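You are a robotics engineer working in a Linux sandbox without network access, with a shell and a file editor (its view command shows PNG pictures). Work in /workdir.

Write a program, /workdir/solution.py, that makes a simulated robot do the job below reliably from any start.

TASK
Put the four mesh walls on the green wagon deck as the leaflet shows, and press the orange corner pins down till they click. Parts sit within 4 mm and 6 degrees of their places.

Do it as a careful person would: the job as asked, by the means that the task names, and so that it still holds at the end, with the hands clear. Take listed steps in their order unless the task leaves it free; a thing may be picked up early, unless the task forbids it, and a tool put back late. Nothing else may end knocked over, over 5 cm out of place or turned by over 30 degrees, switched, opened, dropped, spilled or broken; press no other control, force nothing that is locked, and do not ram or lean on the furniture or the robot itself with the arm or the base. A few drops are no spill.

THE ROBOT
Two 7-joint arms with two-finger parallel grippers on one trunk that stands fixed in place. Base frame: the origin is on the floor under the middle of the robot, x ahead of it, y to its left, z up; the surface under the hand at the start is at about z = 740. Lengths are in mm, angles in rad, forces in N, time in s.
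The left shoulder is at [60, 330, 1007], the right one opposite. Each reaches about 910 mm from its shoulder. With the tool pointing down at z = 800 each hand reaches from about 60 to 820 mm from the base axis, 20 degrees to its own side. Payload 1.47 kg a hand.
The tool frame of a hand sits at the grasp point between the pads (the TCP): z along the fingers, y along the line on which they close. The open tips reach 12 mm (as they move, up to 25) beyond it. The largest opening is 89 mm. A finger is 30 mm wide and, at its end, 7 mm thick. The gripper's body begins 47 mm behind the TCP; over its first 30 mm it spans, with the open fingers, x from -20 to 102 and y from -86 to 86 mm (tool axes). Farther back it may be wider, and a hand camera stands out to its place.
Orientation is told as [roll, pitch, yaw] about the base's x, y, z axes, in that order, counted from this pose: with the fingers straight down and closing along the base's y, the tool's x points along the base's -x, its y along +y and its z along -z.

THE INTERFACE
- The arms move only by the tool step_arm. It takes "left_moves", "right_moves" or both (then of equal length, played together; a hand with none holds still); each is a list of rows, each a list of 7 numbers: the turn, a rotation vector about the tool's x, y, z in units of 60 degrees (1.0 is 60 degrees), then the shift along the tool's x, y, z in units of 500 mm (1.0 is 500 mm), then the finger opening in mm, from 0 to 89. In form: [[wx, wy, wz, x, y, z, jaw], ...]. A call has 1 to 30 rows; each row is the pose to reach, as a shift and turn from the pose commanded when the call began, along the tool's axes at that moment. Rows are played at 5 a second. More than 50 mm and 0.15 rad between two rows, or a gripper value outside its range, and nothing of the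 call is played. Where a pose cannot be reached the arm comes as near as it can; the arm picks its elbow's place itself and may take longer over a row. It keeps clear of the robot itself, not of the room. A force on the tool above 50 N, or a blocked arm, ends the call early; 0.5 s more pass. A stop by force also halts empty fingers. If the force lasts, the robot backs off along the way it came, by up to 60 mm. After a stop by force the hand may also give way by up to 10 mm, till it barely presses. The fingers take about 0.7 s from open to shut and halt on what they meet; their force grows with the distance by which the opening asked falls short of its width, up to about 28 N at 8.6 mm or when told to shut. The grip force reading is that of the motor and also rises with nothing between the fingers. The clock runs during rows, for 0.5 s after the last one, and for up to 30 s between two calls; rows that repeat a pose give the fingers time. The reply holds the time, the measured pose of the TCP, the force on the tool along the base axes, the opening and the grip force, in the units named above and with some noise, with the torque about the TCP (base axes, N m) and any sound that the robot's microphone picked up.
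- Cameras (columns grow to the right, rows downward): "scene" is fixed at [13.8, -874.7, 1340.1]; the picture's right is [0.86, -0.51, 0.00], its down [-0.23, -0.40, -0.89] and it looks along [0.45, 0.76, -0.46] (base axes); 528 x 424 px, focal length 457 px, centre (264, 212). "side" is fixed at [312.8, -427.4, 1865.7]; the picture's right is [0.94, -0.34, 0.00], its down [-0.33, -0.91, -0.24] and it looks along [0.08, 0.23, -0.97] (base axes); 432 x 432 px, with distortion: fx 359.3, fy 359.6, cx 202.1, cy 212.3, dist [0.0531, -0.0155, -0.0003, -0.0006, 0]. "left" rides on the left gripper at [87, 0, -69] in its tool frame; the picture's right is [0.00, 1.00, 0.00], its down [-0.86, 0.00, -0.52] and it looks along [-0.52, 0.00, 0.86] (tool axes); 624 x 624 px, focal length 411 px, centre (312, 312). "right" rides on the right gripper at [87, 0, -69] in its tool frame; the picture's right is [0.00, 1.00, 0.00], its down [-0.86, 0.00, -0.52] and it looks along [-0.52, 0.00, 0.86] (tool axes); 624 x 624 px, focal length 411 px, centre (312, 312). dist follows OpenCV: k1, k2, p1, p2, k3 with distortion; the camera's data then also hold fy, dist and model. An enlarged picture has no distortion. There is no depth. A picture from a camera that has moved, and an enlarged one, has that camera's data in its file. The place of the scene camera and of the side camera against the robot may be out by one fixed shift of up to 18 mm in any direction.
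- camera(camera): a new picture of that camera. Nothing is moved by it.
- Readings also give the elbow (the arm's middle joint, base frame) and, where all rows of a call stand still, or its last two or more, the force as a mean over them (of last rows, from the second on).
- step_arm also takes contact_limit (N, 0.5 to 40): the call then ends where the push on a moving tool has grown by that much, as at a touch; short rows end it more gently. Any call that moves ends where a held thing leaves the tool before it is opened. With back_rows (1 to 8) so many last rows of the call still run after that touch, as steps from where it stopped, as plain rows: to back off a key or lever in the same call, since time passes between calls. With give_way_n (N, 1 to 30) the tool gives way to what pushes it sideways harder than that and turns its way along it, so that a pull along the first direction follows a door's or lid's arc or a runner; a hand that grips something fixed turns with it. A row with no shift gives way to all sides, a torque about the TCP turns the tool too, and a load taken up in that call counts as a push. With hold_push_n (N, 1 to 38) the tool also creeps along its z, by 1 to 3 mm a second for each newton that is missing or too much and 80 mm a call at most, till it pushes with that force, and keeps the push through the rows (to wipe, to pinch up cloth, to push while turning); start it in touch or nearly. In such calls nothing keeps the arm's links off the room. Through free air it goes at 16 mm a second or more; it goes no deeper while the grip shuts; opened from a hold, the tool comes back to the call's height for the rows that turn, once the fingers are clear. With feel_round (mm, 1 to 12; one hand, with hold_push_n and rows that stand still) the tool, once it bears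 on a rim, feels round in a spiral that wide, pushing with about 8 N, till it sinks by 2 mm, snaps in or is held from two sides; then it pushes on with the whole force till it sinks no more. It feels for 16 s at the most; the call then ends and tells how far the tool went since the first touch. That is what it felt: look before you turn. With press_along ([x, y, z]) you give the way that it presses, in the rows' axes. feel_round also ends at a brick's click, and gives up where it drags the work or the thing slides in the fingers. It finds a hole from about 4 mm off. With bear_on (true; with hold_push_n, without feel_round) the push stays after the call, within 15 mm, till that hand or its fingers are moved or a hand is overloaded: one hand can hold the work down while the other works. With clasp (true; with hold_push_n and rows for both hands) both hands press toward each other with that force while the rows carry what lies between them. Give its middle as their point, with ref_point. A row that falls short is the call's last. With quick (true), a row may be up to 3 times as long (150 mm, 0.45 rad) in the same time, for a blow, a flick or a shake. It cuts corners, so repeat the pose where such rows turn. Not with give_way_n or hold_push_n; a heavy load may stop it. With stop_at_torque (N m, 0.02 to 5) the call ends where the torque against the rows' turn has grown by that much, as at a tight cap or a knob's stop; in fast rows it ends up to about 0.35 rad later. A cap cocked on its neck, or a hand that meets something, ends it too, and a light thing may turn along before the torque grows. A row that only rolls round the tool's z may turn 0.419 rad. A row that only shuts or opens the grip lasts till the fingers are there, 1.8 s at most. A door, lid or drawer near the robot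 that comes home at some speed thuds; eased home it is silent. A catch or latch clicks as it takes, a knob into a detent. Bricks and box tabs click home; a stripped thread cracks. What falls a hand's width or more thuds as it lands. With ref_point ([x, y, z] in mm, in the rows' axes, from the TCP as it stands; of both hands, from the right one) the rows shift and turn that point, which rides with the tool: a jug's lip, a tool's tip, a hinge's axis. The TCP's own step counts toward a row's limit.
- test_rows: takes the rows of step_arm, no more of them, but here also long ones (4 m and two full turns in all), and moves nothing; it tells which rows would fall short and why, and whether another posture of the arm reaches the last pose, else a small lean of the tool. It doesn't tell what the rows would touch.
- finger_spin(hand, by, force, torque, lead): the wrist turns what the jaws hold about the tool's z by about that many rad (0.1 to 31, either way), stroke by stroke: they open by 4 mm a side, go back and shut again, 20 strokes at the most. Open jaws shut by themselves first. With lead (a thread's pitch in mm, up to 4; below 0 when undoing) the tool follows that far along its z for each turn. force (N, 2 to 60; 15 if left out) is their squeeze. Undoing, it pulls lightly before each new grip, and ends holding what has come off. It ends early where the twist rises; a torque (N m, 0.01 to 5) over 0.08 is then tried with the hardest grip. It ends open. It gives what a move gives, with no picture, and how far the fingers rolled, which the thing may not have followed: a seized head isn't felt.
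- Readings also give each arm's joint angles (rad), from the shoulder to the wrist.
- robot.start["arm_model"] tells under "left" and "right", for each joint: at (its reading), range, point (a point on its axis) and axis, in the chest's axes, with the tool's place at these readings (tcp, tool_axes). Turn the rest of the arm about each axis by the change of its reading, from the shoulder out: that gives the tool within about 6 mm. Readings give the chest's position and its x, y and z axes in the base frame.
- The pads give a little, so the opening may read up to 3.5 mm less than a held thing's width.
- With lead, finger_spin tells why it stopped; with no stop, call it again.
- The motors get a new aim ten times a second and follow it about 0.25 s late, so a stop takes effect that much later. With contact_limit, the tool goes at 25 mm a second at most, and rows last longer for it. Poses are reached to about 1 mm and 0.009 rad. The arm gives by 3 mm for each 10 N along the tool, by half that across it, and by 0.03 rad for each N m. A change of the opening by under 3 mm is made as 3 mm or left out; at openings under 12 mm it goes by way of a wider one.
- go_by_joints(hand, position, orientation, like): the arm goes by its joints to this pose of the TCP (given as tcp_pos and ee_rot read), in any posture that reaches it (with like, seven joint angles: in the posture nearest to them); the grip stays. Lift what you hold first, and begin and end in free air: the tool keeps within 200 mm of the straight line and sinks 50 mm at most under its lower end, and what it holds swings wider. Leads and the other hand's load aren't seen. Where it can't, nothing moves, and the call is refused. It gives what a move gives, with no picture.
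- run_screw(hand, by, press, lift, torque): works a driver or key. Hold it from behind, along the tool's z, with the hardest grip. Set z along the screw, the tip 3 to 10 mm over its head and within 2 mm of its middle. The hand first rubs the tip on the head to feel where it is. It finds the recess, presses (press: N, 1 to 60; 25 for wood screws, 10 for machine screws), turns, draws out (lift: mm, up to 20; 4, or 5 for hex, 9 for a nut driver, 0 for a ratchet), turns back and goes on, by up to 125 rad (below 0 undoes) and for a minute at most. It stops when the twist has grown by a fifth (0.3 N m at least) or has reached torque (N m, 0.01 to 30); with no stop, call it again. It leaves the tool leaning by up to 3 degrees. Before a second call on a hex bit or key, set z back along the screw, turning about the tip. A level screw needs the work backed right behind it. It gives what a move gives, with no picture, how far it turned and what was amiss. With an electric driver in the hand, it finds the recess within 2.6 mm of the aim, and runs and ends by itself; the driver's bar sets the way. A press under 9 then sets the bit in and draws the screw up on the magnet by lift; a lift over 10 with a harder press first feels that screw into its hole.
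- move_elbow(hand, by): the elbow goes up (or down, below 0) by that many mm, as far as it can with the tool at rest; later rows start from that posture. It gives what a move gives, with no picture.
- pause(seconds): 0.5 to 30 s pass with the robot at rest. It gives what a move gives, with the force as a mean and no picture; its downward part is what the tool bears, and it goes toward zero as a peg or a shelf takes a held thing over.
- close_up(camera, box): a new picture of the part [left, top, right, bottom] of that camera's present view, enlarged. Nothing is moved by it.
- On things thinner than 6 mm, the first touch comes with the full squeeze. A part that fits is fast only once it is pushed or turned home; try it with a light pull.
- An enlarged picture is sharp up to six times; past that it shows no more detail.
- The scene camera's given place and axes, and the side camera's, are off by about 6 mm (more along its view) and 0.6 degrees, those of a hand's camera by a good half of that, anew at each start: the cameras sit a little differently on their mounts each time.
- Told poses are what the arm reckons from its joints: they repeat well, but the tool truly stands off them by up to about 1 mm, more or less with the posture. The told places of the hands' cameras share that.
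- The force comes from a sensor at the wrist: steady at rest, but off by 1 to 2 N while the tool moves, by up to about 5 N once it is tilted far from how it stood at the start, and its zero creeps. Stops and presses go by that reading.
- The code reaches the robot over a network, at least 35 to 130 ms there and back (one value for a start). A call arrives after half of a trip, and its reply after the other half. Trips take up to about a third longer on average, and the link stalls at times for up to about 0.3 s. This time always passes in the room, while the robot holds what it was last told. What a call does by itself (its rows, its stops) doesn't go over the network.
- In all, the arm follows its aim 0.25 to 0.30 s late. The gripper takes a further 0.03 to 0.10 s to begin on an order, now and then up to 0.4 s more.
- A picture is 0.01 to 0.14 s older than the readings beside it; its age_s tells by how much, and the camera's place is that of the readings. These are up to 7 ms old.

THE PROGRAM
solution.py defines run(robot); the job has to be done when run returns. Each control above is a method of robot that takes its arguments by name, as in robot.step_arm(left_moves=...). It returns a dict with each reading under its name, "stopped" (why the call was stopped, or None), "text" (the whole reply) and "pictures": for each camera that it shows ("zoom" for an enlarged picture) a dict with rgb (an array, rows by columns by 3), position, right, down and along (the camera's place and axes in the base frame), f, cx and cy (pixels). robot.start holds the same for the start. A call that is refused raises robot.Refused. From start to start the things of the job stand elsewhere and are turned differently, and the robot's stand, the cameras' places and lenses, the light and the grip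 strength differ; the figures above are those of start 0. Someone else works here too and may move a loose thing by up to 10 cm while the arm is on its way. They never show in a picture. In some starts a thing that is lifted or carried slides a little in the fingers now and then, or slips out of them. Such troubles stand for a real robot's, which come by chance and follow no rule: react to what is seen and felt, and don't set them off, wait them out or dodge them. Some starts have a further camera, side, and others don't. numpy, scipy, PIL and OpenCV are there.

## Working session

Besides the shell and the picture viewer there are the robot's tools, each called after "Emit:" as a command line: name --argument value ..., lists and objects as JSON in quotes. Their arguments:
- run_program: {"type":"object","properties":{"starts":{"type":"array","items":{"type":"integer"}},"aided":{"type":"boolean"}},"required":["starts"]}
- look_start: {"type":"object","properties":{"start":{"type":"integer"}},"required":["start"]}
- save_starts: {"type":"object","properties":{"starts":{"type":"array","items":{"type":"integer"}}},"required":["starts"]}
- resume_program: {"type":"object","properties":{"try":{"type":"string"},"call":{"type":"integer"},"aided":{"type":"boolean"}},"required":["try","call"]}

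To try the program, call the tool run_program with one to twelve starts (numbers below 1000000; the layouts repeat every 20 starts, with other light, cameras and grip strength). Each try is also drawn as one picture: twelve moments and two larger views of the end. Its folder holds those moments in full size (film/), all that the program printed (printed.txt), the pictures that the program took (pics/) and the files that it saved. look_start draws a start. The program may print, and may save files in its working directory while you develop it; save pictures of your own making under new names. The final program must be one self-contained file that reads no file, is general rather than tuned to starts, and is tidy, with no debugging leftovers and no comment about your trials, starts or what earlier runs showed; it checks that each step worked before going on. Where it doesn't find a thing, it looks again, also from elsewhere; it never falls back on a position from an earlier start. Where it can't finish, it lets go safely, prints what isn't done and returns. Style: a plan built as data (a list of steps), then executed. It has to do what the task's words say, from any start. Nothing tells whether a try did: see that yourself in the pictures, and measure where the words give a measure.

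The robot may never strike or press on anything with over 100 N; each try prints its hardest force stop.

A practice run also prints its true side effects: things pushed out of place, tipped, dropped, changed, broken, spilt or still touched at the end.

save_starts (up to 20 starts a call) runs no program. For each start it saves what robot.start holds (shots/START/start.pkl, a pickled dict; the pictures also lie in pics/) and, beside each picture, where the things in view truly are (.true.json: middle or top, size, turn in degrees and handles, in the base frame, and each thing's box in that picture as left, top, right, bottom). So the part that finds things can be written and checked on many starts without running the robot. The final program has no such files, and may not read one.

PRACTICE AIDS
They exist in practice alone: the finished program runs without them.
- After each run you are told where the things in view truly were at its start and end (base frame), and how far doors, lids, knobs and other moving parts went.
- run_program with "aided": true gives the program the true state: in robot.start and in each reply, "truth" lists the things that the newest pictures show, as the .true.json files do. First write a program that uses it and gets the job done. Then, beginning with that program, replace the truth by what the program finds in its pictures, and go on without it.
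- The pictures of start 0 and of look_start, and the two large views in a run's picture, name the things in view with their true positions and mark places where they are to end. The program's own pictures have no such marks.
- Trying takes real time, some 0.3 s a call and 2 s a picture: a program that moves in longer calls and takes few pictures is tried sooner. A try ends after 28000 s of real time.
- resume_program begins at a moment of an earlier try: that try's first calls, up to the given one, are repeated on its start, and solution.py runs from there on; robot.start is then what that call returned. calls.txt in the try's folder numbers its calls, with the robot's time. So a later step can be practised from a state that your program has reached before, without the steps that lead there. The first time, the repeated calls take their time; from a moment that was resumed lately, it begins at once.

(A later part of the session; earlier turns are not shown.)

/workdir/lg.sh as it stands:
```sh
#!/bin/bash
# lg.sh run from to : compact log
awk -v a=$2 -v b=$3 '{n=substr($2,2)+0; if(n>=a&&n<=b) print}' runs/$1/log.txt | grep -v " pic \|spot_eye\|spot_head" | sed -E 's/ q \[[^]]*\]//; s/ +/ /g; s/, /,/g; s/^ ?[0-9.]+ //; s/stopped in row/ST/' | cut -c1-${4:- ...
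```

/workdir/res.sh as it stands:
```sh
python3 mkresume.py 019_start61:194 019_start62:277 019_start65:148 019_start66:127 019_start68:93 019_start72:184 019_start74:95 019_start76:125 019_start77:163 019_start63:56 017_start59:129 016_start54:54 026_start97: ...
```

Emit:
resume_program --try "026_start97" --call 292 --aided true

```text
start 97: the program ran to its end; ended at 635 s after 131 calls; force stops 0; side effects: none; picture: runs/028_start97/film.png
truly, at the start (base frame, mm): short mesh end middle [419.0, 335.0, 811.0], turned 0.0 degrees; long mesh side middle [601.0, 270.0, 811.0], turned -90.0 degrees; short mesh end middle [419.0, -235.0, 811.0], turned 0.0 degrees; long mesh side middle [601.0, -170.0, 811.0], turned -90.0 degrees; corner pin middle [358.0, 415.0, 819.0], turned -90.0 degrees; corner pin middle [448.0, 415.0, 819.0], turned -90.0 degrees; corner pin middle [358.0, -315.0, 819.0], turned -90.0 degrees; corner pin middle [448.0, -315.0, 819.0], turned -90.0 degrees; wagon deck middle [424.0, 50.0, 762.0], turned -90.0 degrees; wagon bed kit board middle [453.0, 50.0, 768.0], turned -90.0 degrees
truly, at the end (base frame, mm): short mesh end middle [424.0, 250.0, 813.0], turned 0.0 degrees; long mesh side middle [539.0, 50.0, 813.0], turned -90.0 degrees; short mesh end middle [424.0, -150.0, 813.0], turned 0.0 degrees; long mesh side middle [309.0, 50.0, 813.0], turned -90.0 degrees; corner pin middle [309.0, 250.0, 827.0], turned -90.0 degrees; corner pin middle [539.0, 250.0, 827.0], turned -90.0 degrees; corner pin middle [309.0, -150.0, 827.0], turned -168.0 degrees; corner pin middle [448.0, -315.0, 819.0], turned -90.0 degrees
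the near right pin True 634.5 131
```

```bash
cd /workdir
./lg.sh 028_start97 0 100 175 | grep -v "w 8[89]\|climb\|truth" | sed -E 's/ T \[[^]]*\]//' | head -70
```

```text
#1 step r [ 308.2 -152.4 1038.8] [-0.002,0.0,1.567] F [0.3,-0.1,0.5] w 20.0 
#1 STEP the near right pin
#5 pinpoint (.,[355.25,-318.46,872.39],[1.0,-0.0,0.0],.) -> None
#5 sight (WNone,.,P([355.2,-318.5,881.4] [180.0,0.0,0.0])) -> None
#24 find_head ([9],[355.25,-318.46,870.39],260,(arr,arr,arr)) -> None
#24 fit_pin ([9],[355.25,-318.46,870.39],(arr,arr,arr)) -> None
#42 find_head ([9],[423.61,47.54,860.18],260,(arr,arr,arr)) -> [305.61,4.54,881.18]
#42 fit_pin ([9],[423.61,47.54,860.18],(arr,arr,arr)) -> P([305.4,15.5,881.4] [-180.0,-88.9,-88.8])
#60 find_head ([9],[305.61,4.54,881.18],260,(arr,arr,arr)) -> [305.61,4.54,882.18]
#60 fit_pin ([9],[305.61,4.54,881.18],(arr,arr,arr)) -> P([305.3,15.5,882.6] [180.0,-88.0,-88.1])
#60 choose_grip (.,.,WNone) -> (Grip(P([-19.0,0.0,1.0] [-0.0,90.0,0.0])),P([305.3,15.5,882.6] [-180.0,88.0,91.9]))
#61 step r [ 306.6 9.9 1031.1] [0.0,0.03,-1.541] F [-0.1,0.2,0.5] w 31.9 
#62 step r [304.8 11.2 961.6] [0.0,0.03,-1.541] F [0.1,0.0,0.4] w 31.6 
#63 step r [305.7 14.4 910.3] [0.0,0.039,-1.532] F [-0.1,0.1,0.4] w 31.6 
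#64 step r [305.4 13. 909.2] [0.002,0.039,-1.532] F [0.0,0.0,0.5] w 31.6 
#65 step r [305.7 14.3 909.3] [0.002,0.038,-1.541] F [0.1,0.0,0.3] w 31.6 
#66 step r [305.7 13.2 909.5] [0.002,0.04,-1.541] F [-0.1,0.0,0.2] w 31.6 
#67 step r [305.7 13.4 909.5] [0.0,0.03,-1.541] F [-0.1,0.1,0.2] w 31.6 
#68 step r [305.4 14.3 896.8] [0.0,0.03,-1.541] F [0.1,0.1,0.2] w 31.6 
#69 step r [305.4 14.3 897. ] [0.0,0.031,-1.541] F [-0.1,0.1,0.4] w 19.7 
#69 grasp (.,P([305.3,13.9,901.5] [180.0,-2.0,91.9]),20,32,.) -> None
#70 step r [305.3 12.6 926.7] [0.002,0.031,-1.541] F [0.0,-0.1,0.0] w 19.7 
#71 step r [ 305.3 13.2 1161.5] [0.0,0.03,-1.543] F [0.0,0.1,0.0] w 19.7 
#72 step r [ 359.7 115.5 1161. ] [2.449,1.567,0.878] F [-0.2,0.2,0.2] w 19.7 
#73 step r [ 360.6 114.7 1120.1] [2.164,1.569,0.593] F [0.0,0.0,0.1] w 19.7 
#75 step l [ 360.4 188.7 1047.1] [-2.344,-1.571,0.77] F [1.9,-0.7,-0.2] w 55.7 
#76 step l [ 361.3 129.7 1046.8] [-2.084,-1.571,0.51] F [1.8,-1.2,-0.4] w 55.7 
#77 step l [ 360.9 129.8 1046.8] [1.721,-1.565,3.0] F [1.4,-1.2,-0.4] w 5.2 
#77 grasp (.,P([360.7,129.3,1047.2] [124.0,89.9,34.0]),6) -> None
#78 step r [ 360.7 114.8 1120.5] [2.48,1.569,0.909] F [-0.2,0.1,0.2] w 59.7 
#79 step r [ 360. 50.6 1120.2] [2.452,1.571,0.881] F [-0.2,0.1,0.3] w 59.7 
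#80 step r [ 361.1 -80.9 1120.4] [2.475,1.571,0.904] F [-0.2,0.0,0.3] w 59.7 
#81 go_b r [ 379.8 -520.2 1100.1] [-0.004,-0.002,3.142] F [0.0,0.0,0.6] w 59.7 
#81 hand_over (.,.,WP([-73.7,0.0,-0.0] [-0.0,90.0,0.0]),P([0.0,0.0,73.7] [0.0,-90.0,0.0]),6) -> None
#82 step r [ 360.8 0.5 1169.3] [0.004,0.003,-3.135] F [0.1,0.0,0.3] w 59.7 
#83 step r [ 360.1 129.4 1166.5] [0.004,0.013,-3.135] F [0.0,-0.5,0.2] w 55.7 
#84 step r [ 359.8 130.2 1106.3] [0.003,0.004,-3.133] F [-0.1,0.1,0.4] w 55.7 
#85 step r [ 360.7 130.2 1106.3] [0.003,0.004,-3.133] F [0.1,0.1,0.4] w 55.7 
#86 step r [ 360.7 130. 1106.4] [0.003,0.004,-3.133] F [0.0,-1.0,0.6] w 19.1 
#86 grasp (.,P([360.6,129.8,1106.5] [180.0,-0.3,0.5]),20) -> None
#87 step l [ 360.8 130. 1047. ] [0.715,-1.566,-2.279] F [1.8,-1.5,-0.4] w 60.0 
#88 step l [ 360.8 194.4 1047.3] [0.7,-1.565,-2.262] F [2.0,-1.3,-0.6] w 60.0 
#89 step l [ 360.6 325.4 1046.5] [0.733,-1.565,-2.3] F [2.3,-1.4,-0.3] w 60.0 
#90 step l [ 360.6 324.9 1070.6] [0.761,-1.564,-2.328] F [2.0,-1.4,-0.1] w 60.0 
#91 go_b l [ 380.7 520.1 1100.2] [0.0,0.0,3.14] F [1.1,-0.4,1.0] w 60.0 
#91 hand_over (.,.,WP([0.0,0.0,-14.0] [0.0,0.0,-90.0]),P([0.0,0.0,14.0] [0.0,0.0,90.0]),20) -> None
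#92 step r [ 309. -152.3 1038. ] [0.003,-0.002,1.569] F [0.1,-0.1,0.5] w 19.1 
#93 held_pin_reach (.,.) -> 121.00
#94 step r [ 309.4 -152.1 1012.2] [0.002,-0.002,1.571] F [-0.1,-0.1,0.3] w 19.1 
#95 step r [ 308.3 -151.9 1012.1] [0.002,-0.002,1.571] F [-0.1,-0.1,0.3] w 19.1 
#96 step r [ 308.4 -151.9 1012. ] [0.003,-0.002,1.571] F [-0.2,-0.1,0.3] w 19.1 
#97 step r [ 308.4 -153.2 1012.1] [0.002,-0.002,1.571] F [0.0,-0.2,0.4] w 19.1 
#98 step r [ 308.5 -153.1 1012.1] [0.002,-0.002,1.571] F [-0.1,-0.1,0.5] w 19.1 
#99 held_pin_reach (.,.) -> 121.20
#99 spot_tip (.,[308.26,-152.86,890.9]) -> [308.4,-154.61,890.9]
#100 step r [ 308.1 -150.7 1004.9] [0.003,-0.002,1.571] F [0.0,-0.2,0.5] w 19.1 
```

View /workdir/runs/028_start97/film.png

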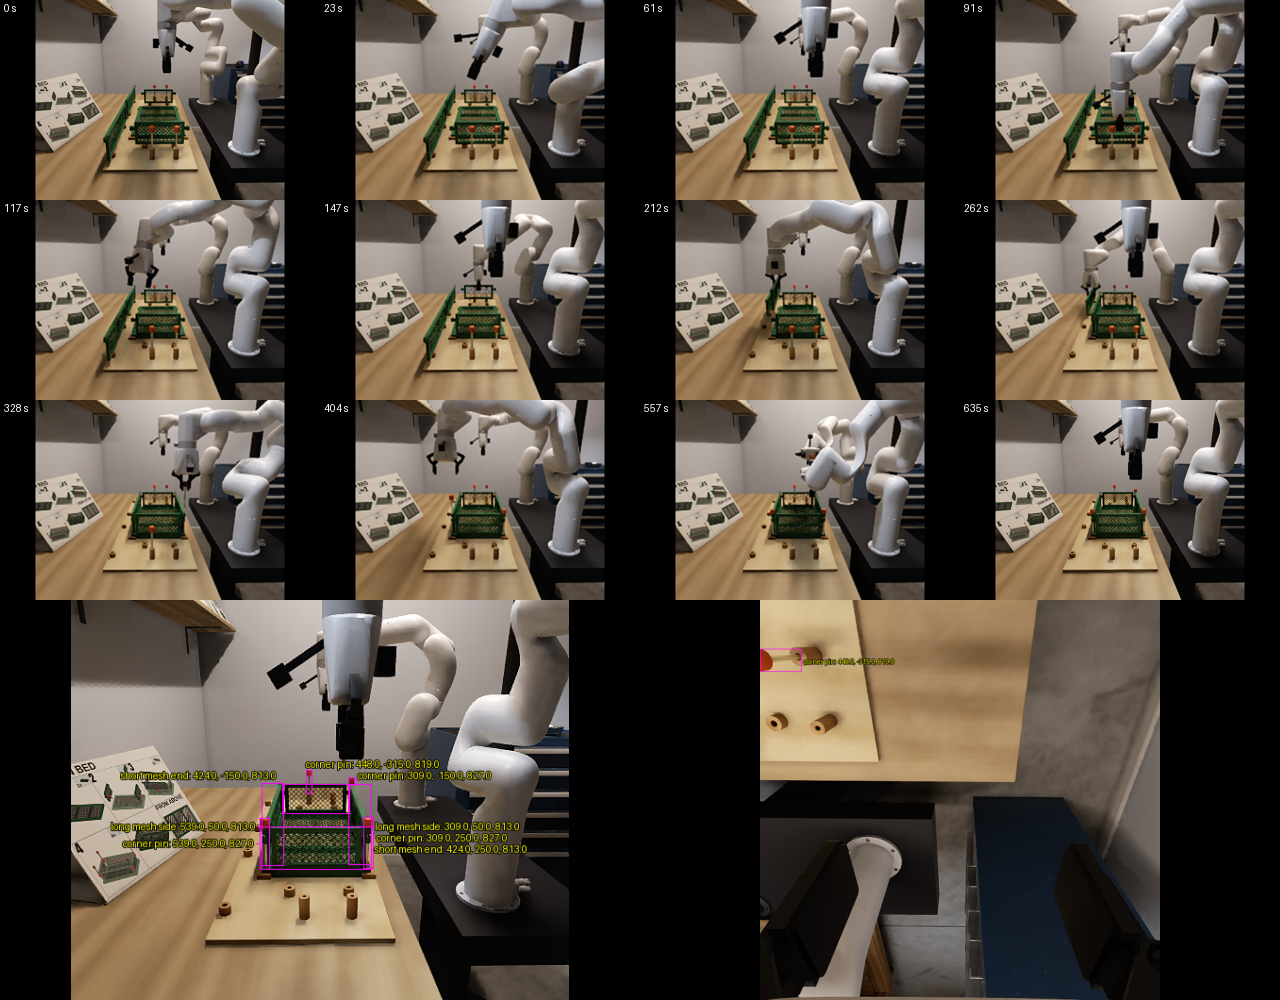

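```bash
cd /workdir && ls && cat res.sh && cat mkresume.py && cat devtail.py && wc -l core.py
```

```text
aided1.py
col.py
collect_body.py
core.py
devtail.py
drops.py
dropsheet.py
dsheet.py
edit1.py
exp1.py
kin.py
lg.sh
lib0.py
mkresume.py
per.py
pics
pindrops.py
res.sh
runs
sheet.py
shots
slips.py
solution.py
start0
t1.py
t10.py
t11.py
t12.py
t13.py
t14.py
t15.py
t16.py
t17.py
t18.py
t2.py
t3.py
t4.py
t5.py
t6.py
t7.py
t8.py
t9.py
tail3.py
v
python3 mkresume.py 019_start61:194 019_start62:277 019_start65:148 019_start66:127 019_start68:93 019_start72:184 019_start74:95 019_start76:125 019_start77:163 019_start63:56 017_start59:129 016_start54:54 026_start97:292 027_start0:298 027_start0:386 027_start2:230 027_start2:262 027_start5:260 027_start5:289 027_start6:216 027_start9:191 027_start9:221 027_start12:251 027_start12:316 027_start14:198 027_start14:256 027_start16:214 027_start9:283 027_start16:277 "$@" > /dev/null
"""python3 mkresume.py run:call ... -> solution.py that can resume any of these (only the step that was running)"""
import sys,glob,pickle,re,numpy as np
tab=[]
for a in sys.argv[1:]:
    if ':' not in a: continue
    run,call=a.split(':'); call=int(call)
    f=max((f for f in glob.glob(f'runs/{run}/state_*.pkl') if int(re.findall(r'_(\d+)\.pkl',f)[0])<=call),key=lambda f:int(re.findall(r'_(\d+)\.pkl',f)[0]))
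    st=pickle.load(open(f,'rb'))
    line=[l for l in open(f'runs/{run}/log.txt') if f' #{call} ' in l and ' F [' in l][0]
    t=float(line.split()[0]); pos=[float(x) for x in re.search(r'\[(.*?)\]',line).group(1).split()]
    tab.append((t,pos,st['text'],[(m.tolist(),d.tolist(),float(y)) for m,d,y in st['hands']],[(k,e.tolist()) for k,e in st['walls']],[(h.tolist(),bool(c)) for h,c in st['pins']]))
src=open('core.py').read()+open('devtail.py').read()+'''
_TAB=%r
_ALL=%r
def _run(robot):
    job = Job(robot)
    t, pos, text, hands, walls, pins = min(_TAB, key=lambda e: min(distance(h.place, np.array(e[1])) for h in job.hands) + abs(e[0] - robot.start["time_s"]))
    for h, (m, d, y) in zip(job.hands, hands): h.mount, h.deck = np.array(m), Pose(np.array(d), turned(y * UP))
    for k, e in walls:
        kind = SHORT_END if k == "short end" else LONG_SIDE; job.walls.append(Wall(kind, kind.standing(np.array(e))))
    job.pins = [Pin(Pose(np.array(h) + 9 * UP, facing(0))) for h, c in pins]
    for p, (h, c) in zip(job.pins, pins): p.clicked = c
    steps = job.plan(); i = [s.text for s in steps].index(text)
    for step in steps[i:] if _ALL else steps[i:i+1]:
        step.hand.back_off()
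        ok = job.carry_out(step); step.hand.park(); print(step.text, ok, _T[0], _N[0])
        if not ok: break
''' % (tab,'all' in sys.argv)
open('solution.py','w').write(src); print([(e[0],e[2]) for e in tab])


# ======== development only ========
import warnings; warnings.simplefilter("ignore", UserWarning)
import pickle as _pk, time as _tm, traceback as _tb, functools as _ft
np.set_printoptions(suppress=True, precision=2, linewidth=220)
_LOG = open("log.txt", "w"); _REC = []; _T = [0.0]; _N = [0]
def log(*a): print("%6.1f #%d" % (_T[0], _N[0]), *a, file=_LOG, flush=True)
class _Proxy:
    def __init__(s, r): s._r = r; s.start = r.start; s.Refused = r.Refused
    def __getattr__(s, n):
        def f(**kw):
            try: out = getattr(s._r, n)(**kw)
            except s.Refused as e: log("REFUSED", n, e); raise
            _N[0] += 1
            _T[0] = out.get("time_s", _T[0])
            h = kw.get("hand") or kw.get("camera") or ("left" if "left_moves" in kw else "right")
            if n in ("camera", "close_up"): log("      pic", n, h, kw.get("box", ""))
            else:
                extra = [l[:110] for l in out["text"].split("\n") if "heard:" in l]
                log("      ", n[:4], h[0], np.array(out[h + "_tcp_pos"]), np.array(out[h + "_ee_rot"]).round(3).tolist(), "F", out[h + "_ft_force"], "T", out[h + "_ft_torque"], "w", out[h + "_grip_width"],
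                    "q", np.round(out[h + "_joint angles"], 1).tolist(), (out["stopped"] or "")[:60], *extra)
            if out.get("truth") is not None and n in ("camera", "close_up"):
                T = out["truth"]; T = T["things"] if isinstance(T, dict) else T
                if n == "camera": log("       truth", [(t["centre"], t["yaw"], t["tilt"]) for t in T if t["tilt"] or t["centre"][2] > 900])
                _REC.append((_N[0], T))
            return out
        return f
def _show(x):
    if isinstance(x, np.ndarray): return str(x.round(2).tolist()) if x.size < 10 else "arr"
    if isinstance(x, (tuple, list)): return "(" + ", ".join(_show(y) for y in x) + ")" if len(x) < 6 else "[%d]" % len(x)
    if isinstance(x, (Hand, View)): return "."
    if isinstance(x, Pose): return "P(%s %s)" % (x.place.round(1).tolist(), np.degrees(Rotation.from_matrix(x.axes).as_euler("xyz")).round(1).tolist())
    if isinstance(x, Grip): return "Grip(%s)" % _show(x.tool)
    if isinstance(x, Part): return "W" + _show(x.in_hand)
    if isinstance(x, (float, np.floating)): return "%.2f" % x
    if isinstance(x, Step): return x.text
    if isinstance(x, (int, bool, str, type(None), np.bool_)): return str(x)
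    return "."
def _trace(f, name):
    @_ft.wraps(f)
    def g(*a, **k):
        try: r = f(*a, **k)
        except Trouble as e: log(name, _show(a), "TROUBLE", e); raise
        log(name, _show(a), "->", _show(r)); return r
    return g
for _n in ("match_deck", "fit_deck", "find_standing_wall", "fit_wall", "find_head", "fit_pin", "spot_eye", "spot_head", "held_wall_depth", "held_pin_reach", "spot_tip"):
    if _n in globals(): globals()[_n] = _trace(globals()[_n], _n)
for _c, _ns in ((Hand, ("pinpoint", "grasp")), (Wall, ("sight",)), (Pin, ("sight",)), (Job, ("carry_out", "lower_wall", "choose_grip", "gauge_wall", "hand_over", "thread_pin", "press_pin"))):
    for _n in _ns:
        if hasattr(_c, _n): setattr(_c, _n, _trace(getattr(_c, _n), _n))
_travel = Hand.travel
def _travel2(self, pose):
    _travel(self, pose)
    if distance(self.place, pose.place) > 5 or np.linalg.norm(self.turn_to(pose.axes)) > 0.05: log("SHORT", self.name, _show(pose), "by", (self.place - pose.place).round(0), self.turn_to(pose.axes))
Hand.travel = _travel2
_climb = climb
def climb(*a):
    r = _climb(*a); log("   climb %.3f" % r[0]); return r
_co = Job.carry_out
def _co2(self, step):
    _pk.dump(dict(text=step.text, hands=[(h.mount, h.deck.place, np.arctan2(h.deck.axes[1, 0], h.deck.axes[0, 0])) for h in self.hands], walls=[("short end" if w.kind is SHORT_END else "long side", w.eyes()) for w in self.walls], pins=[(p.pose.place - 9 * UP, p.clicked) for p in self.pins]), open("state_%d.pkl" % _N[0], "wb"))
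    log("STEP", step.text)
    return _co(self, step)
Job.carry_out = _co2
_run = run
def run(robot):
    try: _run(_Proxy(robot))
    except Exception: log(_tb.format_exc()); raise
    finally:
        if _REC: _pk.dump(_REC, open("truth.pkl", "wb"))
1254 core.py
```

```bash
cd /workdir && sed -n 1,520p core.py
```

```text
"""Stand the four mesh walls on the wagon deck and lock them with the four corner pins.

The hand cameras find the deck by its holes, the walls by their eyes and the pins by their heads.
The job is then planned as a list of steps; each step looks, acts and looks again until its part
is seen in its place. A part that falls is searched for and picked up as it lies. Lengths are
in mm, angles in rad and forces in N; points are in the base frame unless told otherwise.
"""
from contextlib import suppress
from dataclasses import dataclass
from itertools import product

import cv2
import numpy as np
from scipy import ndimage
from scipy.optimize import least_squares
from scipy.signal import fftconvolve
from scipy.spatial import cKDTree
from scipy.spatial.transform import Rotation

AHEAD, LEFT, UP = np.eye(3)
QUARTER = np.pi / 2

# The robot. Places are the left arm's; the right arm's are mirrored.
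TABLE_Z = 740
SHOULDER = np.array([60.0, 330.0, 1007.0])
WRIST, WRIST_REACH = np.array([0.0, 0.0, -298.0]), 700
CAMERA_PLACE = np.array([87.0, 0.0, -69.0])
CAMERA_AXES = np.array([[0, 1, 0], [-0.856, 0, -0.517], [-0.517, 0, 0.856]]).T
CAMERA_FOCAL, CAMERA_SIZE = 411, 624
SHUT_TIPS = 24
PARK = np.array([380.0, 520.0, 1100.0])
EASY_POSTURE = [-0.5, -0.4, 0.0, 2.1, 0.0, 1.43, -0.5]

# The room that a hand takes on its way in, as blocks of (least x, most x, most y, most z) in the tool's frame.
HAND_BLOCKS = np.array([(-15, 15, 23, 24), (-15, 15, 30, 0), (-13, 13, 52, -25), (-13, 13, 70, -42),
                        (-28, 28, 52, -45), (0, 108, 13, -65), (-56, 38, 40, -82)])
HAND_CORNERS = [(x, side * y, z) for *span, y, z in HAND_BLOCKS for x in span for side in (-1, 1)]

# The kit. The deck's own frame lies in the middle of its top face, with y along the long sides.
DECK_ABOVE_TABLE, DECK_ABOVE_BOARD = 32, 20
CORNERS = [(x, y, 0) for x in (-115, 115) for y in (-200, 200)]
PEG_HOLES = [(i * x, j * y, 0) for x, y in ((115, 130), (62.5, 200)) for i in (-1, 1) for j in (-1, 1)]
HOLES = np.array(CORNERS + PEG_HOLES, float)
HOLE_RADII = [3.5] * len(CORNERS) + [4.5] * len(PEG_HOLES)
DECK_BARS = ([((x - 12, -212, -20), (x + 12, 212, 2)) for x in (-115, 115)]
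             + [((-125, y - 12, -20), (125, y + 12, 2)) for y in (-200, -70, 70, 200)])
WALL_HEIGHT, BAR = 100, 12
PEG_LENGTH, PEG_RADIUS = 17, 3.5
EYE_HEIGHT, EYE_RADII = 18, (5.0, 7.4)
PIN_LENGTH, SHAFT_WIDTH, HEAD_WIDTH, HEAD_HEIGHT = 134, 6, 20, 22
HEAD_SEEN_BELOW_TOP = 9
HOLDER_RADIUS, PIN_HOLDER_HEIGHT = 11, 45

# The way of working. Heights are counted from the deck.
GRIP_DEPTH, GRIP_OPENING = 14, 32
CARRY_HEIGHT, TURNING_HEIGHT, LOOK_HEIGHT = 268, 390, 320
SHOWING_PLACE = np.array([420.0, 50.0, 1070.0])
PASSING_PLACE = np.array([360.0, -130.0, 1110.0])
FEELING_PATTERN = [(0, 0), (0, 0), (2.5, 0), (-2.5, 0), (1.2, 2.2), (-1.2, -2.2), (-1.2, 2.2), (1.2, -2.2),
                   (5, 0), (-5, 0)]
PRESS_FORCE = 36
ATTEMPTS = 8

# Camera stations of the left hand as (place, heading, lean).
DECK_SEARCH = [((400, 30, 1170), 0, 0.45), ((400, 250, 1170), 0, 0.45), ((560, 120, 1130), 0, 0.45),
               ((420, 150, 1170), 0, 0.0)]
SURVEY_FROM_DECK = [((-20, 30, 360), 0, 0.45), ((130, 0, 320), 0, 0.0), ((40, -60, 400), -QUARTER, 0.0),
                    ((150, 290, 390), 0, 0.0), ((70, 340, 400), 0, 0.45), ((60, 230, 390), QUARTER, 0.0),
                    ((-10, 130, 320), QUARTER, 0.25)]


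class Trouble(Exception):
    """Something did not go as planned; the text says what."""


# ---------------------------------------------------------------- geometry

def unit(vectors):
    return vectors / np.linalg.norm(vectors, axis=-1, keepdims=True)


def distance(points, point):
    return np.linalg.norm(points - point, axis=-1)


def turned(rotation_vector):
    return Rotation.from_rotvec(rotation_vector).as_matrix()


def level_direction(heading):
    return np.array([np.cos(heading), np.sin(heading), 0.0])


def facing(heading, lean=0.0):
    """Tool axes with the fingers down and the camera towards heading, leaning out that way."""
    return turned(heading * UP) @ np.diag([1.0, -1.0, -1.0]) @ turned([0, lean, 0])


def upright_along(line, towards):
    """Axes with z down and x level along a line, in the sense nearer to towards."""
    return facing(np.arctan2(line[1], line[0]) + np.pi * (line @ towards < 0))


def level_grid(middle, half, step):
    ticks = np.arange(-half, half + step / 2, step)
    x, y = np.meshgrid(ticks, ticks, indexing="ij")
    return middle + np.stack([x, y, 0 * x], axis=-1)


def box_points(least, most, counts=(2, 2, 2)):
    """Points spread evenly through a box; its corners unless more are asked for."""
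    return np.array(list(product(*map(np.linspace, least, most, counts))))


def beyond(values, margin):
    """The values, each brought nearer to zero by a margin."""
    return values - np.clip(values, -margin, margin)


def peak(values):
    return np.unravel_index(values.argmax(), values.shape)


def cross_rays(rays):
    """The point nearest to some (origin, direction) rays, and by how much the worst one misses it."""
    across = [np.eye(3) - np.outer(direction, direction) for _, direction in rays]
    point = np.linalg.lstsq(sum(across), sum(a @ ray[0] for a, ray in zip(across, rays)), rcond=None)[0]
    return point, max(np.linalg.norm(a @ (point - ray[0])) for a, ray in zip(across, rays))


@dataclass(eq=False)
class Pose:
    """A frame: its place, and its axes as the columns of a matrix."""
    place: np.ndarray
    axes: np.ndarray

    def point(self, own):
        return self.place + np.asarray(own, float) @ self.axes.T

    def own(self, points):
        return (points - self.place) @ self.axes

    def __matmul__(self, inner):
        return Pose(self.point(inner.place), self.axes @ inner.axes)

    def inverse(self):
        return Pose(self.own(0), self.axes.T)

    def moved(self, shift):
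        return Pose(self.place + shift, self.axes)

    def at_height(self, z):
        return self.moved((z - self.place[2]) * UP)

    def spun(self, angle):
        return Pose(self.place, self.axes @ turned(angle * UP))


@dataclass(frozen=True)
class WallKind:
    """A wall's measures. Its own frame lies in the middle of its top, with x along it and z down."""
    length: float
    peg_span: float
    eye_span: float
    eye_drop: float

    def eyes(self):
        return np.array([[end * self.eye_span / 2, 0, self.eye_drop] for end in (-1, 1)])

    def rods(self):
        """Points along the bars, posts, eyes and pegs, with their rod's direction and half width."""
        post = (self.length - BAR) / 2
        rods = [((-post, 0, z), (post, 0, z), 20, BAR / 2) for z in (BAR / 2, WALL_HEIGHT - BAR / 2)]
        for x, start, length, count, half in ((post, BAR, WALL_HEIGHT - 2 * BAR, 8, BAR / 2),
                                              (self.eye_span / 2, self.eye_drop, EYE_HEIGHT, 4, EYE_RADII[1]),
                                              (self.peg_span / 2, WALL_HEIGHT, PEG_LENGTH, 4, PEG_RADIUS)):
            rods += [((end, 0, start + 2), (end, 0, start + length - 2), count, half) for end in (-x, x)]
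        samples = [(point, unit(np.subtract(last, first)), half)
                   for first, last, count, half in rods for point in np.linspace(first, last, count)]
        return [np.array(column) for column in zip(*samples)]

    def standing(self, eyes):
        """The pose of an upright wall with its eyes at these places."""
        return Pose(eyes.mean(axis=0) + self.eye_drop * UP, upright_along(eyes[1] - eyes[0], AHEAD + LEFT))


SHORT_END = WallKind(length=200, peg_span=125, eye_span=230, eye_drop=22)
LONG_SIDE = WallKind(length=370, peg_span=260, eye_span=400, eye_drop=0)
WALL_MIDDLE, WALL_FOOT = WALL_HEIGHT / 2 * UP, WALL_HEIGHT * UP


# ---------------------------------------------------------------- pictures

class View(Pose):
    """A hand camera's picture, with the camera's pose corrected by the error of its mount."""

    def __init__(self, picture, mount):
        self.rgb = np.asarray(picture["rgb"], np.float32)
        self.told_place = np.array(picture["position"], float)
        self.told_axes = np.array([picture[axis] for axis in ("right", "down", "along")], float).T
        self.focal = picture["f"]
        self.middle = np.array([picture["cx"], picture["cy"]]) - 0.5
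        self.remount(mount)

    def remount(self, mount):
        self.place = self.told_place + self.told_axes @ mount[:3]
        self.axes = self.told_axes @ turned(mount[3:])

    def pixel(self, points):
        seen = self.own(points)
        return self.middle + self.focal * seen[..., :2] / np.maximum(seen[..., 2:], 1.0)

    def ray(self, pixel):
        return unit(self.axes @ np.append((pixel - self.middle) / self.focal, 1))

    def on_level(self, pixel, z):
        ray = self.ray(pixel)
        return self.place + ray * (z - self.place[2]) / ray[2]

    def sample(self, image, grid, outside=0.0):
        """An image of this view's size, read where a two-dimensional grid of points shows in it."""
        return cv2.remap(image, self.pixel(grid).astype(np.float32), None, cv2.INTER_LINEAR,
                         borderValue=(outside,) * 3)

    def behind_open_fingers(self):
        rows, columns = np.indices(self.rgb.shape[:2])
        side, down = np.abs(columns - self.middle[0]) / self.focal, (rows - self.middle[1]) / self.focal
        return (down > 0.62) | ((down > 0.12) & (side > 0.28))

    def within(self, boxes):
        """The pixels that some boxes cover, each given by its corners."""
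        covered = np.zeros(self.rgb.shape[:2], np.uint8)
        for corners in boxes:
            if self.own(corners)[:, 2].min() > 1:
                cv2.fillConvexPoly(covered, cv2.convexHull(self.pixel(corners).round().astype(np.int32)), 1)
        return covered > 0

    def shade(self):
        """The colours' logarithms, which shadows merely shift; unknown behind the open fingers."""
        shade = np.log(cv2.GaussianBlur(self.rgb, (0, 0), 0.7) + 12)
        return np.where(self.behind_open_fingers()[..., None], np.nan, shade)


def greenness(rgb):
    red, green, blue = np.moveaxis(rgb, -1, 0)
    return np.clip(((green - np.maximum(red, blue)) / (green + 10) - 0.02) / 0.12, 0, 1)


def orangeness(rgb):
    red, green, blue = np.moveaxis(rgb, -1, 0)
    return (red - 2 * green + blue) / (red + 20) * (red > blue + 10)


def edge_field(view, grid, step):
    """Edges on a grid as complex numbers: twice their direction, and a size that levels off at 1."""
    shade = cv2.GaussianBlur(np.log(view.sample(view.rgb, grid) + 12), (0, 0), 0.28 / step)
    slope = (np.gradient(shade, axis=0) + 1j * np.gradient(shade, axis=1)) / step
    edges = (slope ** 2).sum(axis=-1)
    return edges / (np.abs(edges) + 0.04)


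def outline_match(edges, weight, normal):
    """How fully an outline, given by its weight and its normals, shows at each place."""
    kernel = weight * np.exp(-2j * np.angle(normal)) / weight.sum()
    return np.maximum(fftconvolve(edges, kernel[::-1, ::-1], "same").real, 0)


# ---------------------------------------------------------------- finding the deck

def hole_likeness(view, grid, step):
    """The green paint on a grid, and how much each cell looks like a hole with paint all round."""
    rgb = view.sample(view.rgb, grid)
    paint = np.maximum(rgb[..., 1] - rgb[..., 0], 0)
    soft = cv2.GaussianBlur(paint, (0, 0), 1.0 / step)
    rim = np.array([np.roll(soft, np.round(7 / step * level_direction(angle)[:2]).astype(int), (0, 1))
                    for angle in np.arange(12) * np.pi / 6])
    core = cv2.GaussianBlur(paint, (0, 0), 1.8 / step)
    return paint, (rim.min(axis=0) - core) / (rim.max(axis=0) + 3)


def match_deck(view):
    """The deck whose pattern of holes shows in the view, or None."""
    best_votes, best = 6.5, None
    for z in TABLE_Z + DECK_ABOVE_TABLE + np.array([0, -25, 25]):
        grid = level_grid(view.on_level(view.middle - [0, 60], z), 450, 1.0)
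        likeness = hole_likeness(view, grid, 1.0)[1]
        spots = grid[(likeness == ndimage.maximum_filter(likeness, 15)) & (likeness > 0.25)]
        if len(spots) < 7:
            continue
        tree = cKDTree(spots)
        for yaw in np.radians(np.arange(-90, 90)):
            holes = HOLES @ turned(yaw * UP).T
            middles = (spots[:, None] - holes).reshape(-1, 3)
            misses = tree.query(middles[:, None] + holes, distance_upper_bound=12)[0]
            votes = np.clip(1 - (misses / 12) ** 2, 0, 1).sum(axis=1)
            if votes.max() > best_votes:
                best_votes, best = votes.max(), Pose(middles[votes.argmax()], turned(yaw * UP))
    return best


def spot_hole(view, guess, radius, reach, step=0.3):
    """The pixel of the hole near guess, or None."""
    grid = level_grid(guess, reach + 8, step)
    paint, likeness = hole_likeness(view, grid, step)
    likeness *= distance(grid, guess) < reach
    if likeness.max() < 0.25:
        return None
    middle = grid[peak(likeness)]
    for _ in range(4):
        away = distance(grid, middle)
        rim = np.median(paint[(away > radius + 1.7) & (away < radius + 3.2)])
        bare = np.clip((0.8 - paint / (rim + 0.01)) / 0.6, 0, 1) * (away < radius + 2)
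        if not -2.3 < np.sqrt(bare.sum() / np.pi) * step - radius < 1.2:
            return None
        middle = np.tensordot(bare, grid, 2) / bare.sum()
    return view.pixel(middle)


def fit_deck(views, deck, mount, reach, freedom):
    """Fit the deck's pose and the camera's mount to the holes in some views.

    freedom tells how far each of the mount's six numbers and the deck's x, y, z and yaw may be off.
    Returns the deck, the mount and the number of sightings that agree with them.
    """
    sightings = [(view, index, spot_hole(view, place, HOLE_RADII[index], reach))
                 for view in views for index, place in enumerate(deck.point(HOLES))]
    sightings = [sighting for sighting in sightings if sighting[2] is not None]

    def unpack(scaled):
        change = scaled * freedom
        return Pose(deck.place + change[6:9], turned(change[9] * UP) @ deck.axes), mount + change[:6]

    def misses(scaled):
        new_deck, new_mount = unpack(scaled)
        for view in views:
            view.remount(new_mount)
        holes = new_deck.point(HOLES)
        return np.array([view.pixel(holes[index]) - pixel for view, index, pixel in sightings]).reshape(-1, 2)

    scaled = least_squares(lambda s: np.append(2 * misses(s), s), np.zeros(10), loss="soft_l1").x
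    return *unpack(scaled), int((distance(misses(scaled), 0) < 2).sum())


# ---------------------------------------------------------------- finding the parts

def seen_in(views, images, grid):
    """The views' images read on a grid, with nan where a view shows nothing of a point."""
    return np.array([view.sample(image, grid, np.nan) for view, image in zip(views, images)])


def near_line(points, ends, margin):
    share = np.clip((points - ends[0]) @ (ends[1] - ends[0]) / distance(*ends) ** 2, 0, 1)
    return distance(points[..., :2], (ends[0] + share[..., None] * (ends[1] - ends[0]))[..., :2]) < margin


def find_standing_wall(views, deck, kind, known, step=2.0):
    """The rough pose of a standing wall that lies between none of the known pairs of eyes, or None."""
    top = deck.place + WALL_HEIGHT * UP
    grid = level_grid(top - 0.7 * BAR * UP, 600, step)
    seen = seen_in(views, [np.where(view.behind_open_fingers(), np.nan, greenness(view.rgb)) for view in views], grid)
    solid = np.nan_to_num(seen, nan=1.0).min(axis=0) * (np.isfinite(seen).sum(axis=0) >= 2)
    unclaimed = solid * np.prod([~near_line(grid, ends, BAR) for ends in known], axis=0)
    maps, middle_cell = np.dstack([solid, unclaimed]).astype(np.float32), len(solid) // 2
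    cells = np.indices(solid.shape).transpose(1, 2, 0) - middle_cell
    past, beside = round((kind.eye_span / 2 + 20) / step), round(25 / step)
    best_score, best = 0.55, None
    for heading in np.radians(np.arange(-90, 90, 1.5)):
        lookup = (cells @ turned(heading * UP)[:2, :2].T + middle_cell).astype(np.float32)
        aligned = cv2.remap(maps, lookup[..., 1], lookup[..., 0], cv2.INTER_LINEAR)
        patch, strip = cv2.blur(aligned[..., 0], (5, 7)), cv2.blur(aligned[..., 1], (5, round(kind.length / step)))
        score = strip - 0.2 * sum(np.roll(patch, sense * past, 0) + np.roll(strip, sense * beside, 1)
                                  for sense in (-1, 1))
        if score.max() > best_score:
            best_score = score.max()
            best = Pose(top + np.append((lookup[peak(score)] - middle_cell) * step, 0), facing(heading))
    return best


def find_head(views, near, reach, known):
    """The middle of the plainest orange pin head near a point and outside the known boxes, or None."""
    images = [np.where(view.behind_open_fingers() | view.within(known), np.nan,
                       np.clip((orangeness(view.rgb) - 0.1) / 0.1, 0, 1)) for view in views]
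    for half, half_height, step in ((reach, 160, 5.0), (24, 24, 1.0)):
        grid = np.array([level_grid(near + height * UP, half, step)
                         for height in np.arange(-half_height, half_height, step)])
        solid = ndimage.gaussian_filter([np.nansum(seen, axis=0) / np.maximum(np.isfinite(seen).sum(axis=0), 3)
                                         for seen in (seen_in(views, images, level) for level in grid)], 7 / step)
        near = grid[peak(solid)]
    return near if solid.max() > 0.35 else None


def spot_eye(view, guess, reach, step=0.25):
    """The pixel of the wall's eye near guess, or None."""
    grid = level_grid(guess, reach + 12, step)
    edges = edge_field(view, grid, step)
    offset = level_grid(np.zeros(3), 11, step) @ [1, 1j, 0]
    match = np.max([outline_match(edges, sum(np.exp(-8 * (np.abs(offset) - size * radius) ** 2) / radius
                                             for radius in EYE_RADII), offset)
                    for size in np.geomspace(0.86, 1.3, 18)], axis=0)
    away = distance(grid, guess)
    best = peak((match - 0.005 * away) * (away < reach))
    if match[best] < 0.55:
        return None
    crest = np.maximum(match - 0.85 * match[best], 0) * (distance(grid, grid[best]) < 1)
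    return view.pixel(np.tensordot(crest, grid, 2) / crest.sum())


def spot_head(view, guess, reach, step=0.25):
    """The pixel of the pin head near guess, or None."""
    grid = level_grid(guess, reach + HEAD_WIDTH, step)
    orange = cv2.GaussianBlur(orangeness(view.sample(view.rgb, grid)), (0, 0), 0.4 / step)
    broad = cv2.GaussianBlur(orange, (0, 0), 4 / step)
    best = peak(np.where(distance(grid, guess) < reach, broad, -1))
    ground = np.median(orange)
    labels = ndimage.label(orange > (broad[best] + ground) / 2)[0]
    blob = ndimage.binary_fill_holes(labels == labels[best])
    if broad[best] < ground + 0.15 or not 0.5 < blob.sum() * (step / HEAD_WIDTH) ** 2 < 1.7:
        return None
    return view.pixel(grid[blob].mean(axis=0))


# ---------------------------------------------------------------- finding a part in any pose

def fresh_paint(view, known):
    """1 where a view shows solid green, 0 where one of the known boxes accounts for that, else -1."""
    solid = cv2.morphologyEx(cv2.GaussianBlur(greenness(view.rgb), (0, 0), 0.7), cv2.MORPH_OPEN, np.ones((5, 5)))
    return np.minimum(2 * solid - 1, ~view.within(known)) * ~view.behind_open_fingers()


def outline_score(views, kind):
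    """A function that tells, for many poses of a wall, how well its rods' outlines lie on the views' edges."""
    points, directions, halves = kind.rods()
    shades = [view.shade() for view in views]

    def score(places, axes):
        total = 0
        for view, shade in zip(views, shades):
            across = unit(np.cross(directions, points - (view.place - places)[:, None] @ axes))
            rim = halves[:, None] * np.where(halves[:, None] == BAR / 2, np.abs(across).sum(-1, keepdims=True), 1)
            for side in (-across, across):
                grids = [places[:, None] + (points + side * (rim + out)) @ axes.swapaxes(1, 2) for out in (-1, 1)]
                inner, outer = (view.sample(shade, grid, np.nan) for grid in grids)
                contrast, greener = distance(inner, outer), (inner - outer) @ [-1, 1, 0]
                total += np.nansum(contrast / (contrast + 0.5) + greener / (np.abs(greener) + 0.15), axis=1)
        return total / (4 * len(points) * len(views))

    return score


def climb(score, places, axes, kind, strides, chance):
    """Better a crowd of a wall's poses by random steps, the best replacing the worst. Returns the winner."""
    scores, few = score(places, axes), len(places) // 25
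    for stride in strides:
        shifts, turns = stride * chance.random((len(places), 1)) * chance.normal(size=(2, len(places), 3))
        new_places, new_axes = places + shifts, axes @ turned(turns / [70, kind.length / 2, kind.length / 2])
        new_scores = score(new_places, new_axes)
        better = new_scores > scores
        order = np.argsort(np.maximum(scores, new_scores))
        for crowd, new in ((places, new_places), (axes, new_axes), (scores, new_scores)):
            crowd[better] = new[better]
            crowd[order[:few]] = crowd[order[-few:]]
    return scores.max(), Pose(places[scores.argmax()], axes[scores.argmax()])


def fit_wall(views, kind, near, known, step=4.0, draws=60000):
    """The pose of a wall near a point, however it lies, or None. known are the boxes of other green things."""
    grid = np.array([level_grid(near + height * UP, 340, step) for height in np.arange(-160, 160, step)])
    rows = grid.reshape(-1, *grid.shape[2:])
    paint = np.maximum(np.mean([view.sample(fresh_paint(view, known), rows) for view in views], axis=0), 0)
    paint = paint.reshape(grid.shape[:3]).astype(float)
    if not paint.any():
        return None
    lure = np.where(grid[..., 2] < TABLE_Z - BAR, -1, paint + 2 * ndimage.gaussian_filter(paint, 1.5))
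    points, chance = kind.rods()[0], np.random.default_rng(0)

    def cover(places, axes):
        x, y, z = np.moveaxis(places[:, None] + points @ axes.swapaxes(1, 2) - grid[0, 0, 0], -1, 0) / step
        return ndimage.map_coordinates(lure, [z, x, y], order=1).mean(axis=1)

    first, second = chance.choice(grid.reshape(-1, 3), (2, draws), p=paint.ravel() ** 3 / (paint ** 3).sum())
    along = unit(second - first + chance.normal(size=(draws, 3)))
    down = unit(np.cross(along, chance.normal(size=(draws, 3))))
    axes = np.stack([along, np.cross(down, along), down], axis=-1)
    places = (first + second) / 2 + along * chance.normal(0, kind.length / 4, (draws, 1)) - down * BAR / 2
    likely = np.argsort(cover(places, axes))[-300:]
    covered, rough = climb(cover, places[likely], axes[likely], kind, np.geomspace(20, 2, 150), chance)
    outline, slides = outline_score(views, kind), np.outer(np.arange(-120, 121, 3), AHEAD)
    fits = [climb(outline, pose.point(slides), np.tile(pose.axes, (len(slides), 1, 1)), kind,
                  np.geomspace(8, 0.3, 80), chance) for pose in (rough, rough @ Pose(WALL_FOOT, turned(np.pi * AHEAD)))]
    outlined, pose = max(fits, key=lambda fit: fit[0])
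    return pose if covered > 0.4 and outlined > 0.15 else None


def fit_pin(views, near, known, draws=30000):
    """The pose of a pin near a point, however it lies, or None. Its shaft shows as a stripe of another hue."""
    head = find_head(views, near, 260, known)
    if head is None:
        return None
    ways = unit(np.random.default_rng(0).normal(size=(draws, 3)))
    ways = ways[(ways[:, 2] < 0.5) & (head[2] + (PIN_LENGTH - HEAD_HEIGHT) * ways[:, 2] > TABLE_Z - SHAFT_WIDTH)]
    shafts = head + ways[:, None] * np.linspace(0.75 * HEAD_HEIGHT, PIN_LENGTH - HEAD_HEIGHT, 20)[:, None]
    stripes = []
    for view in views:
        hue = view.shade() - 0.9 * view.shade().mean(axis=-1, keepdims=True)
        across = SHAFT_WIDTH * unit(np.cross(ways[:, None], shafts - view.place))
        left, *core, right = (view.sample(hue, shafts + out * across, np.nan) for out in (-0.85, -0.3, 0, 0.3, 0.85))
        stripe = ((np.mean(core, axis=0) - left) * (np.mean(core, axis=0) - right)).sum(axis=-1)
        stripes.append(stripe / (np.abs(stripe) + 0.002) * (1 - view.sample(greenness(view.rgb), shafts)))
    score = np.nansum(stripes, axis=(0, 2)) / np.maximum(np.isfinite(stripes).sum(axis=(0, 2)), 40)
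    if not (score > 0.25).any():
        return None
    way = ways[score.argmax()]
    return Pose(head - HEAD_HEIGHT / 2 * way, facing(np.arctan2(way[1], way[0]), np.arccos(-way[2])))


# ---------------------------------------------------------------- seeing what a hand holds

def held_wall_depth(view, tool):
    """How far a held wall's top lies beyond the grasp point, from its bar's width, or None."""
    red, green, _ = np.moveaxis(cv2.GaussianBlur(view.rgb, (0, 0), 1.5), -1, 0)
```

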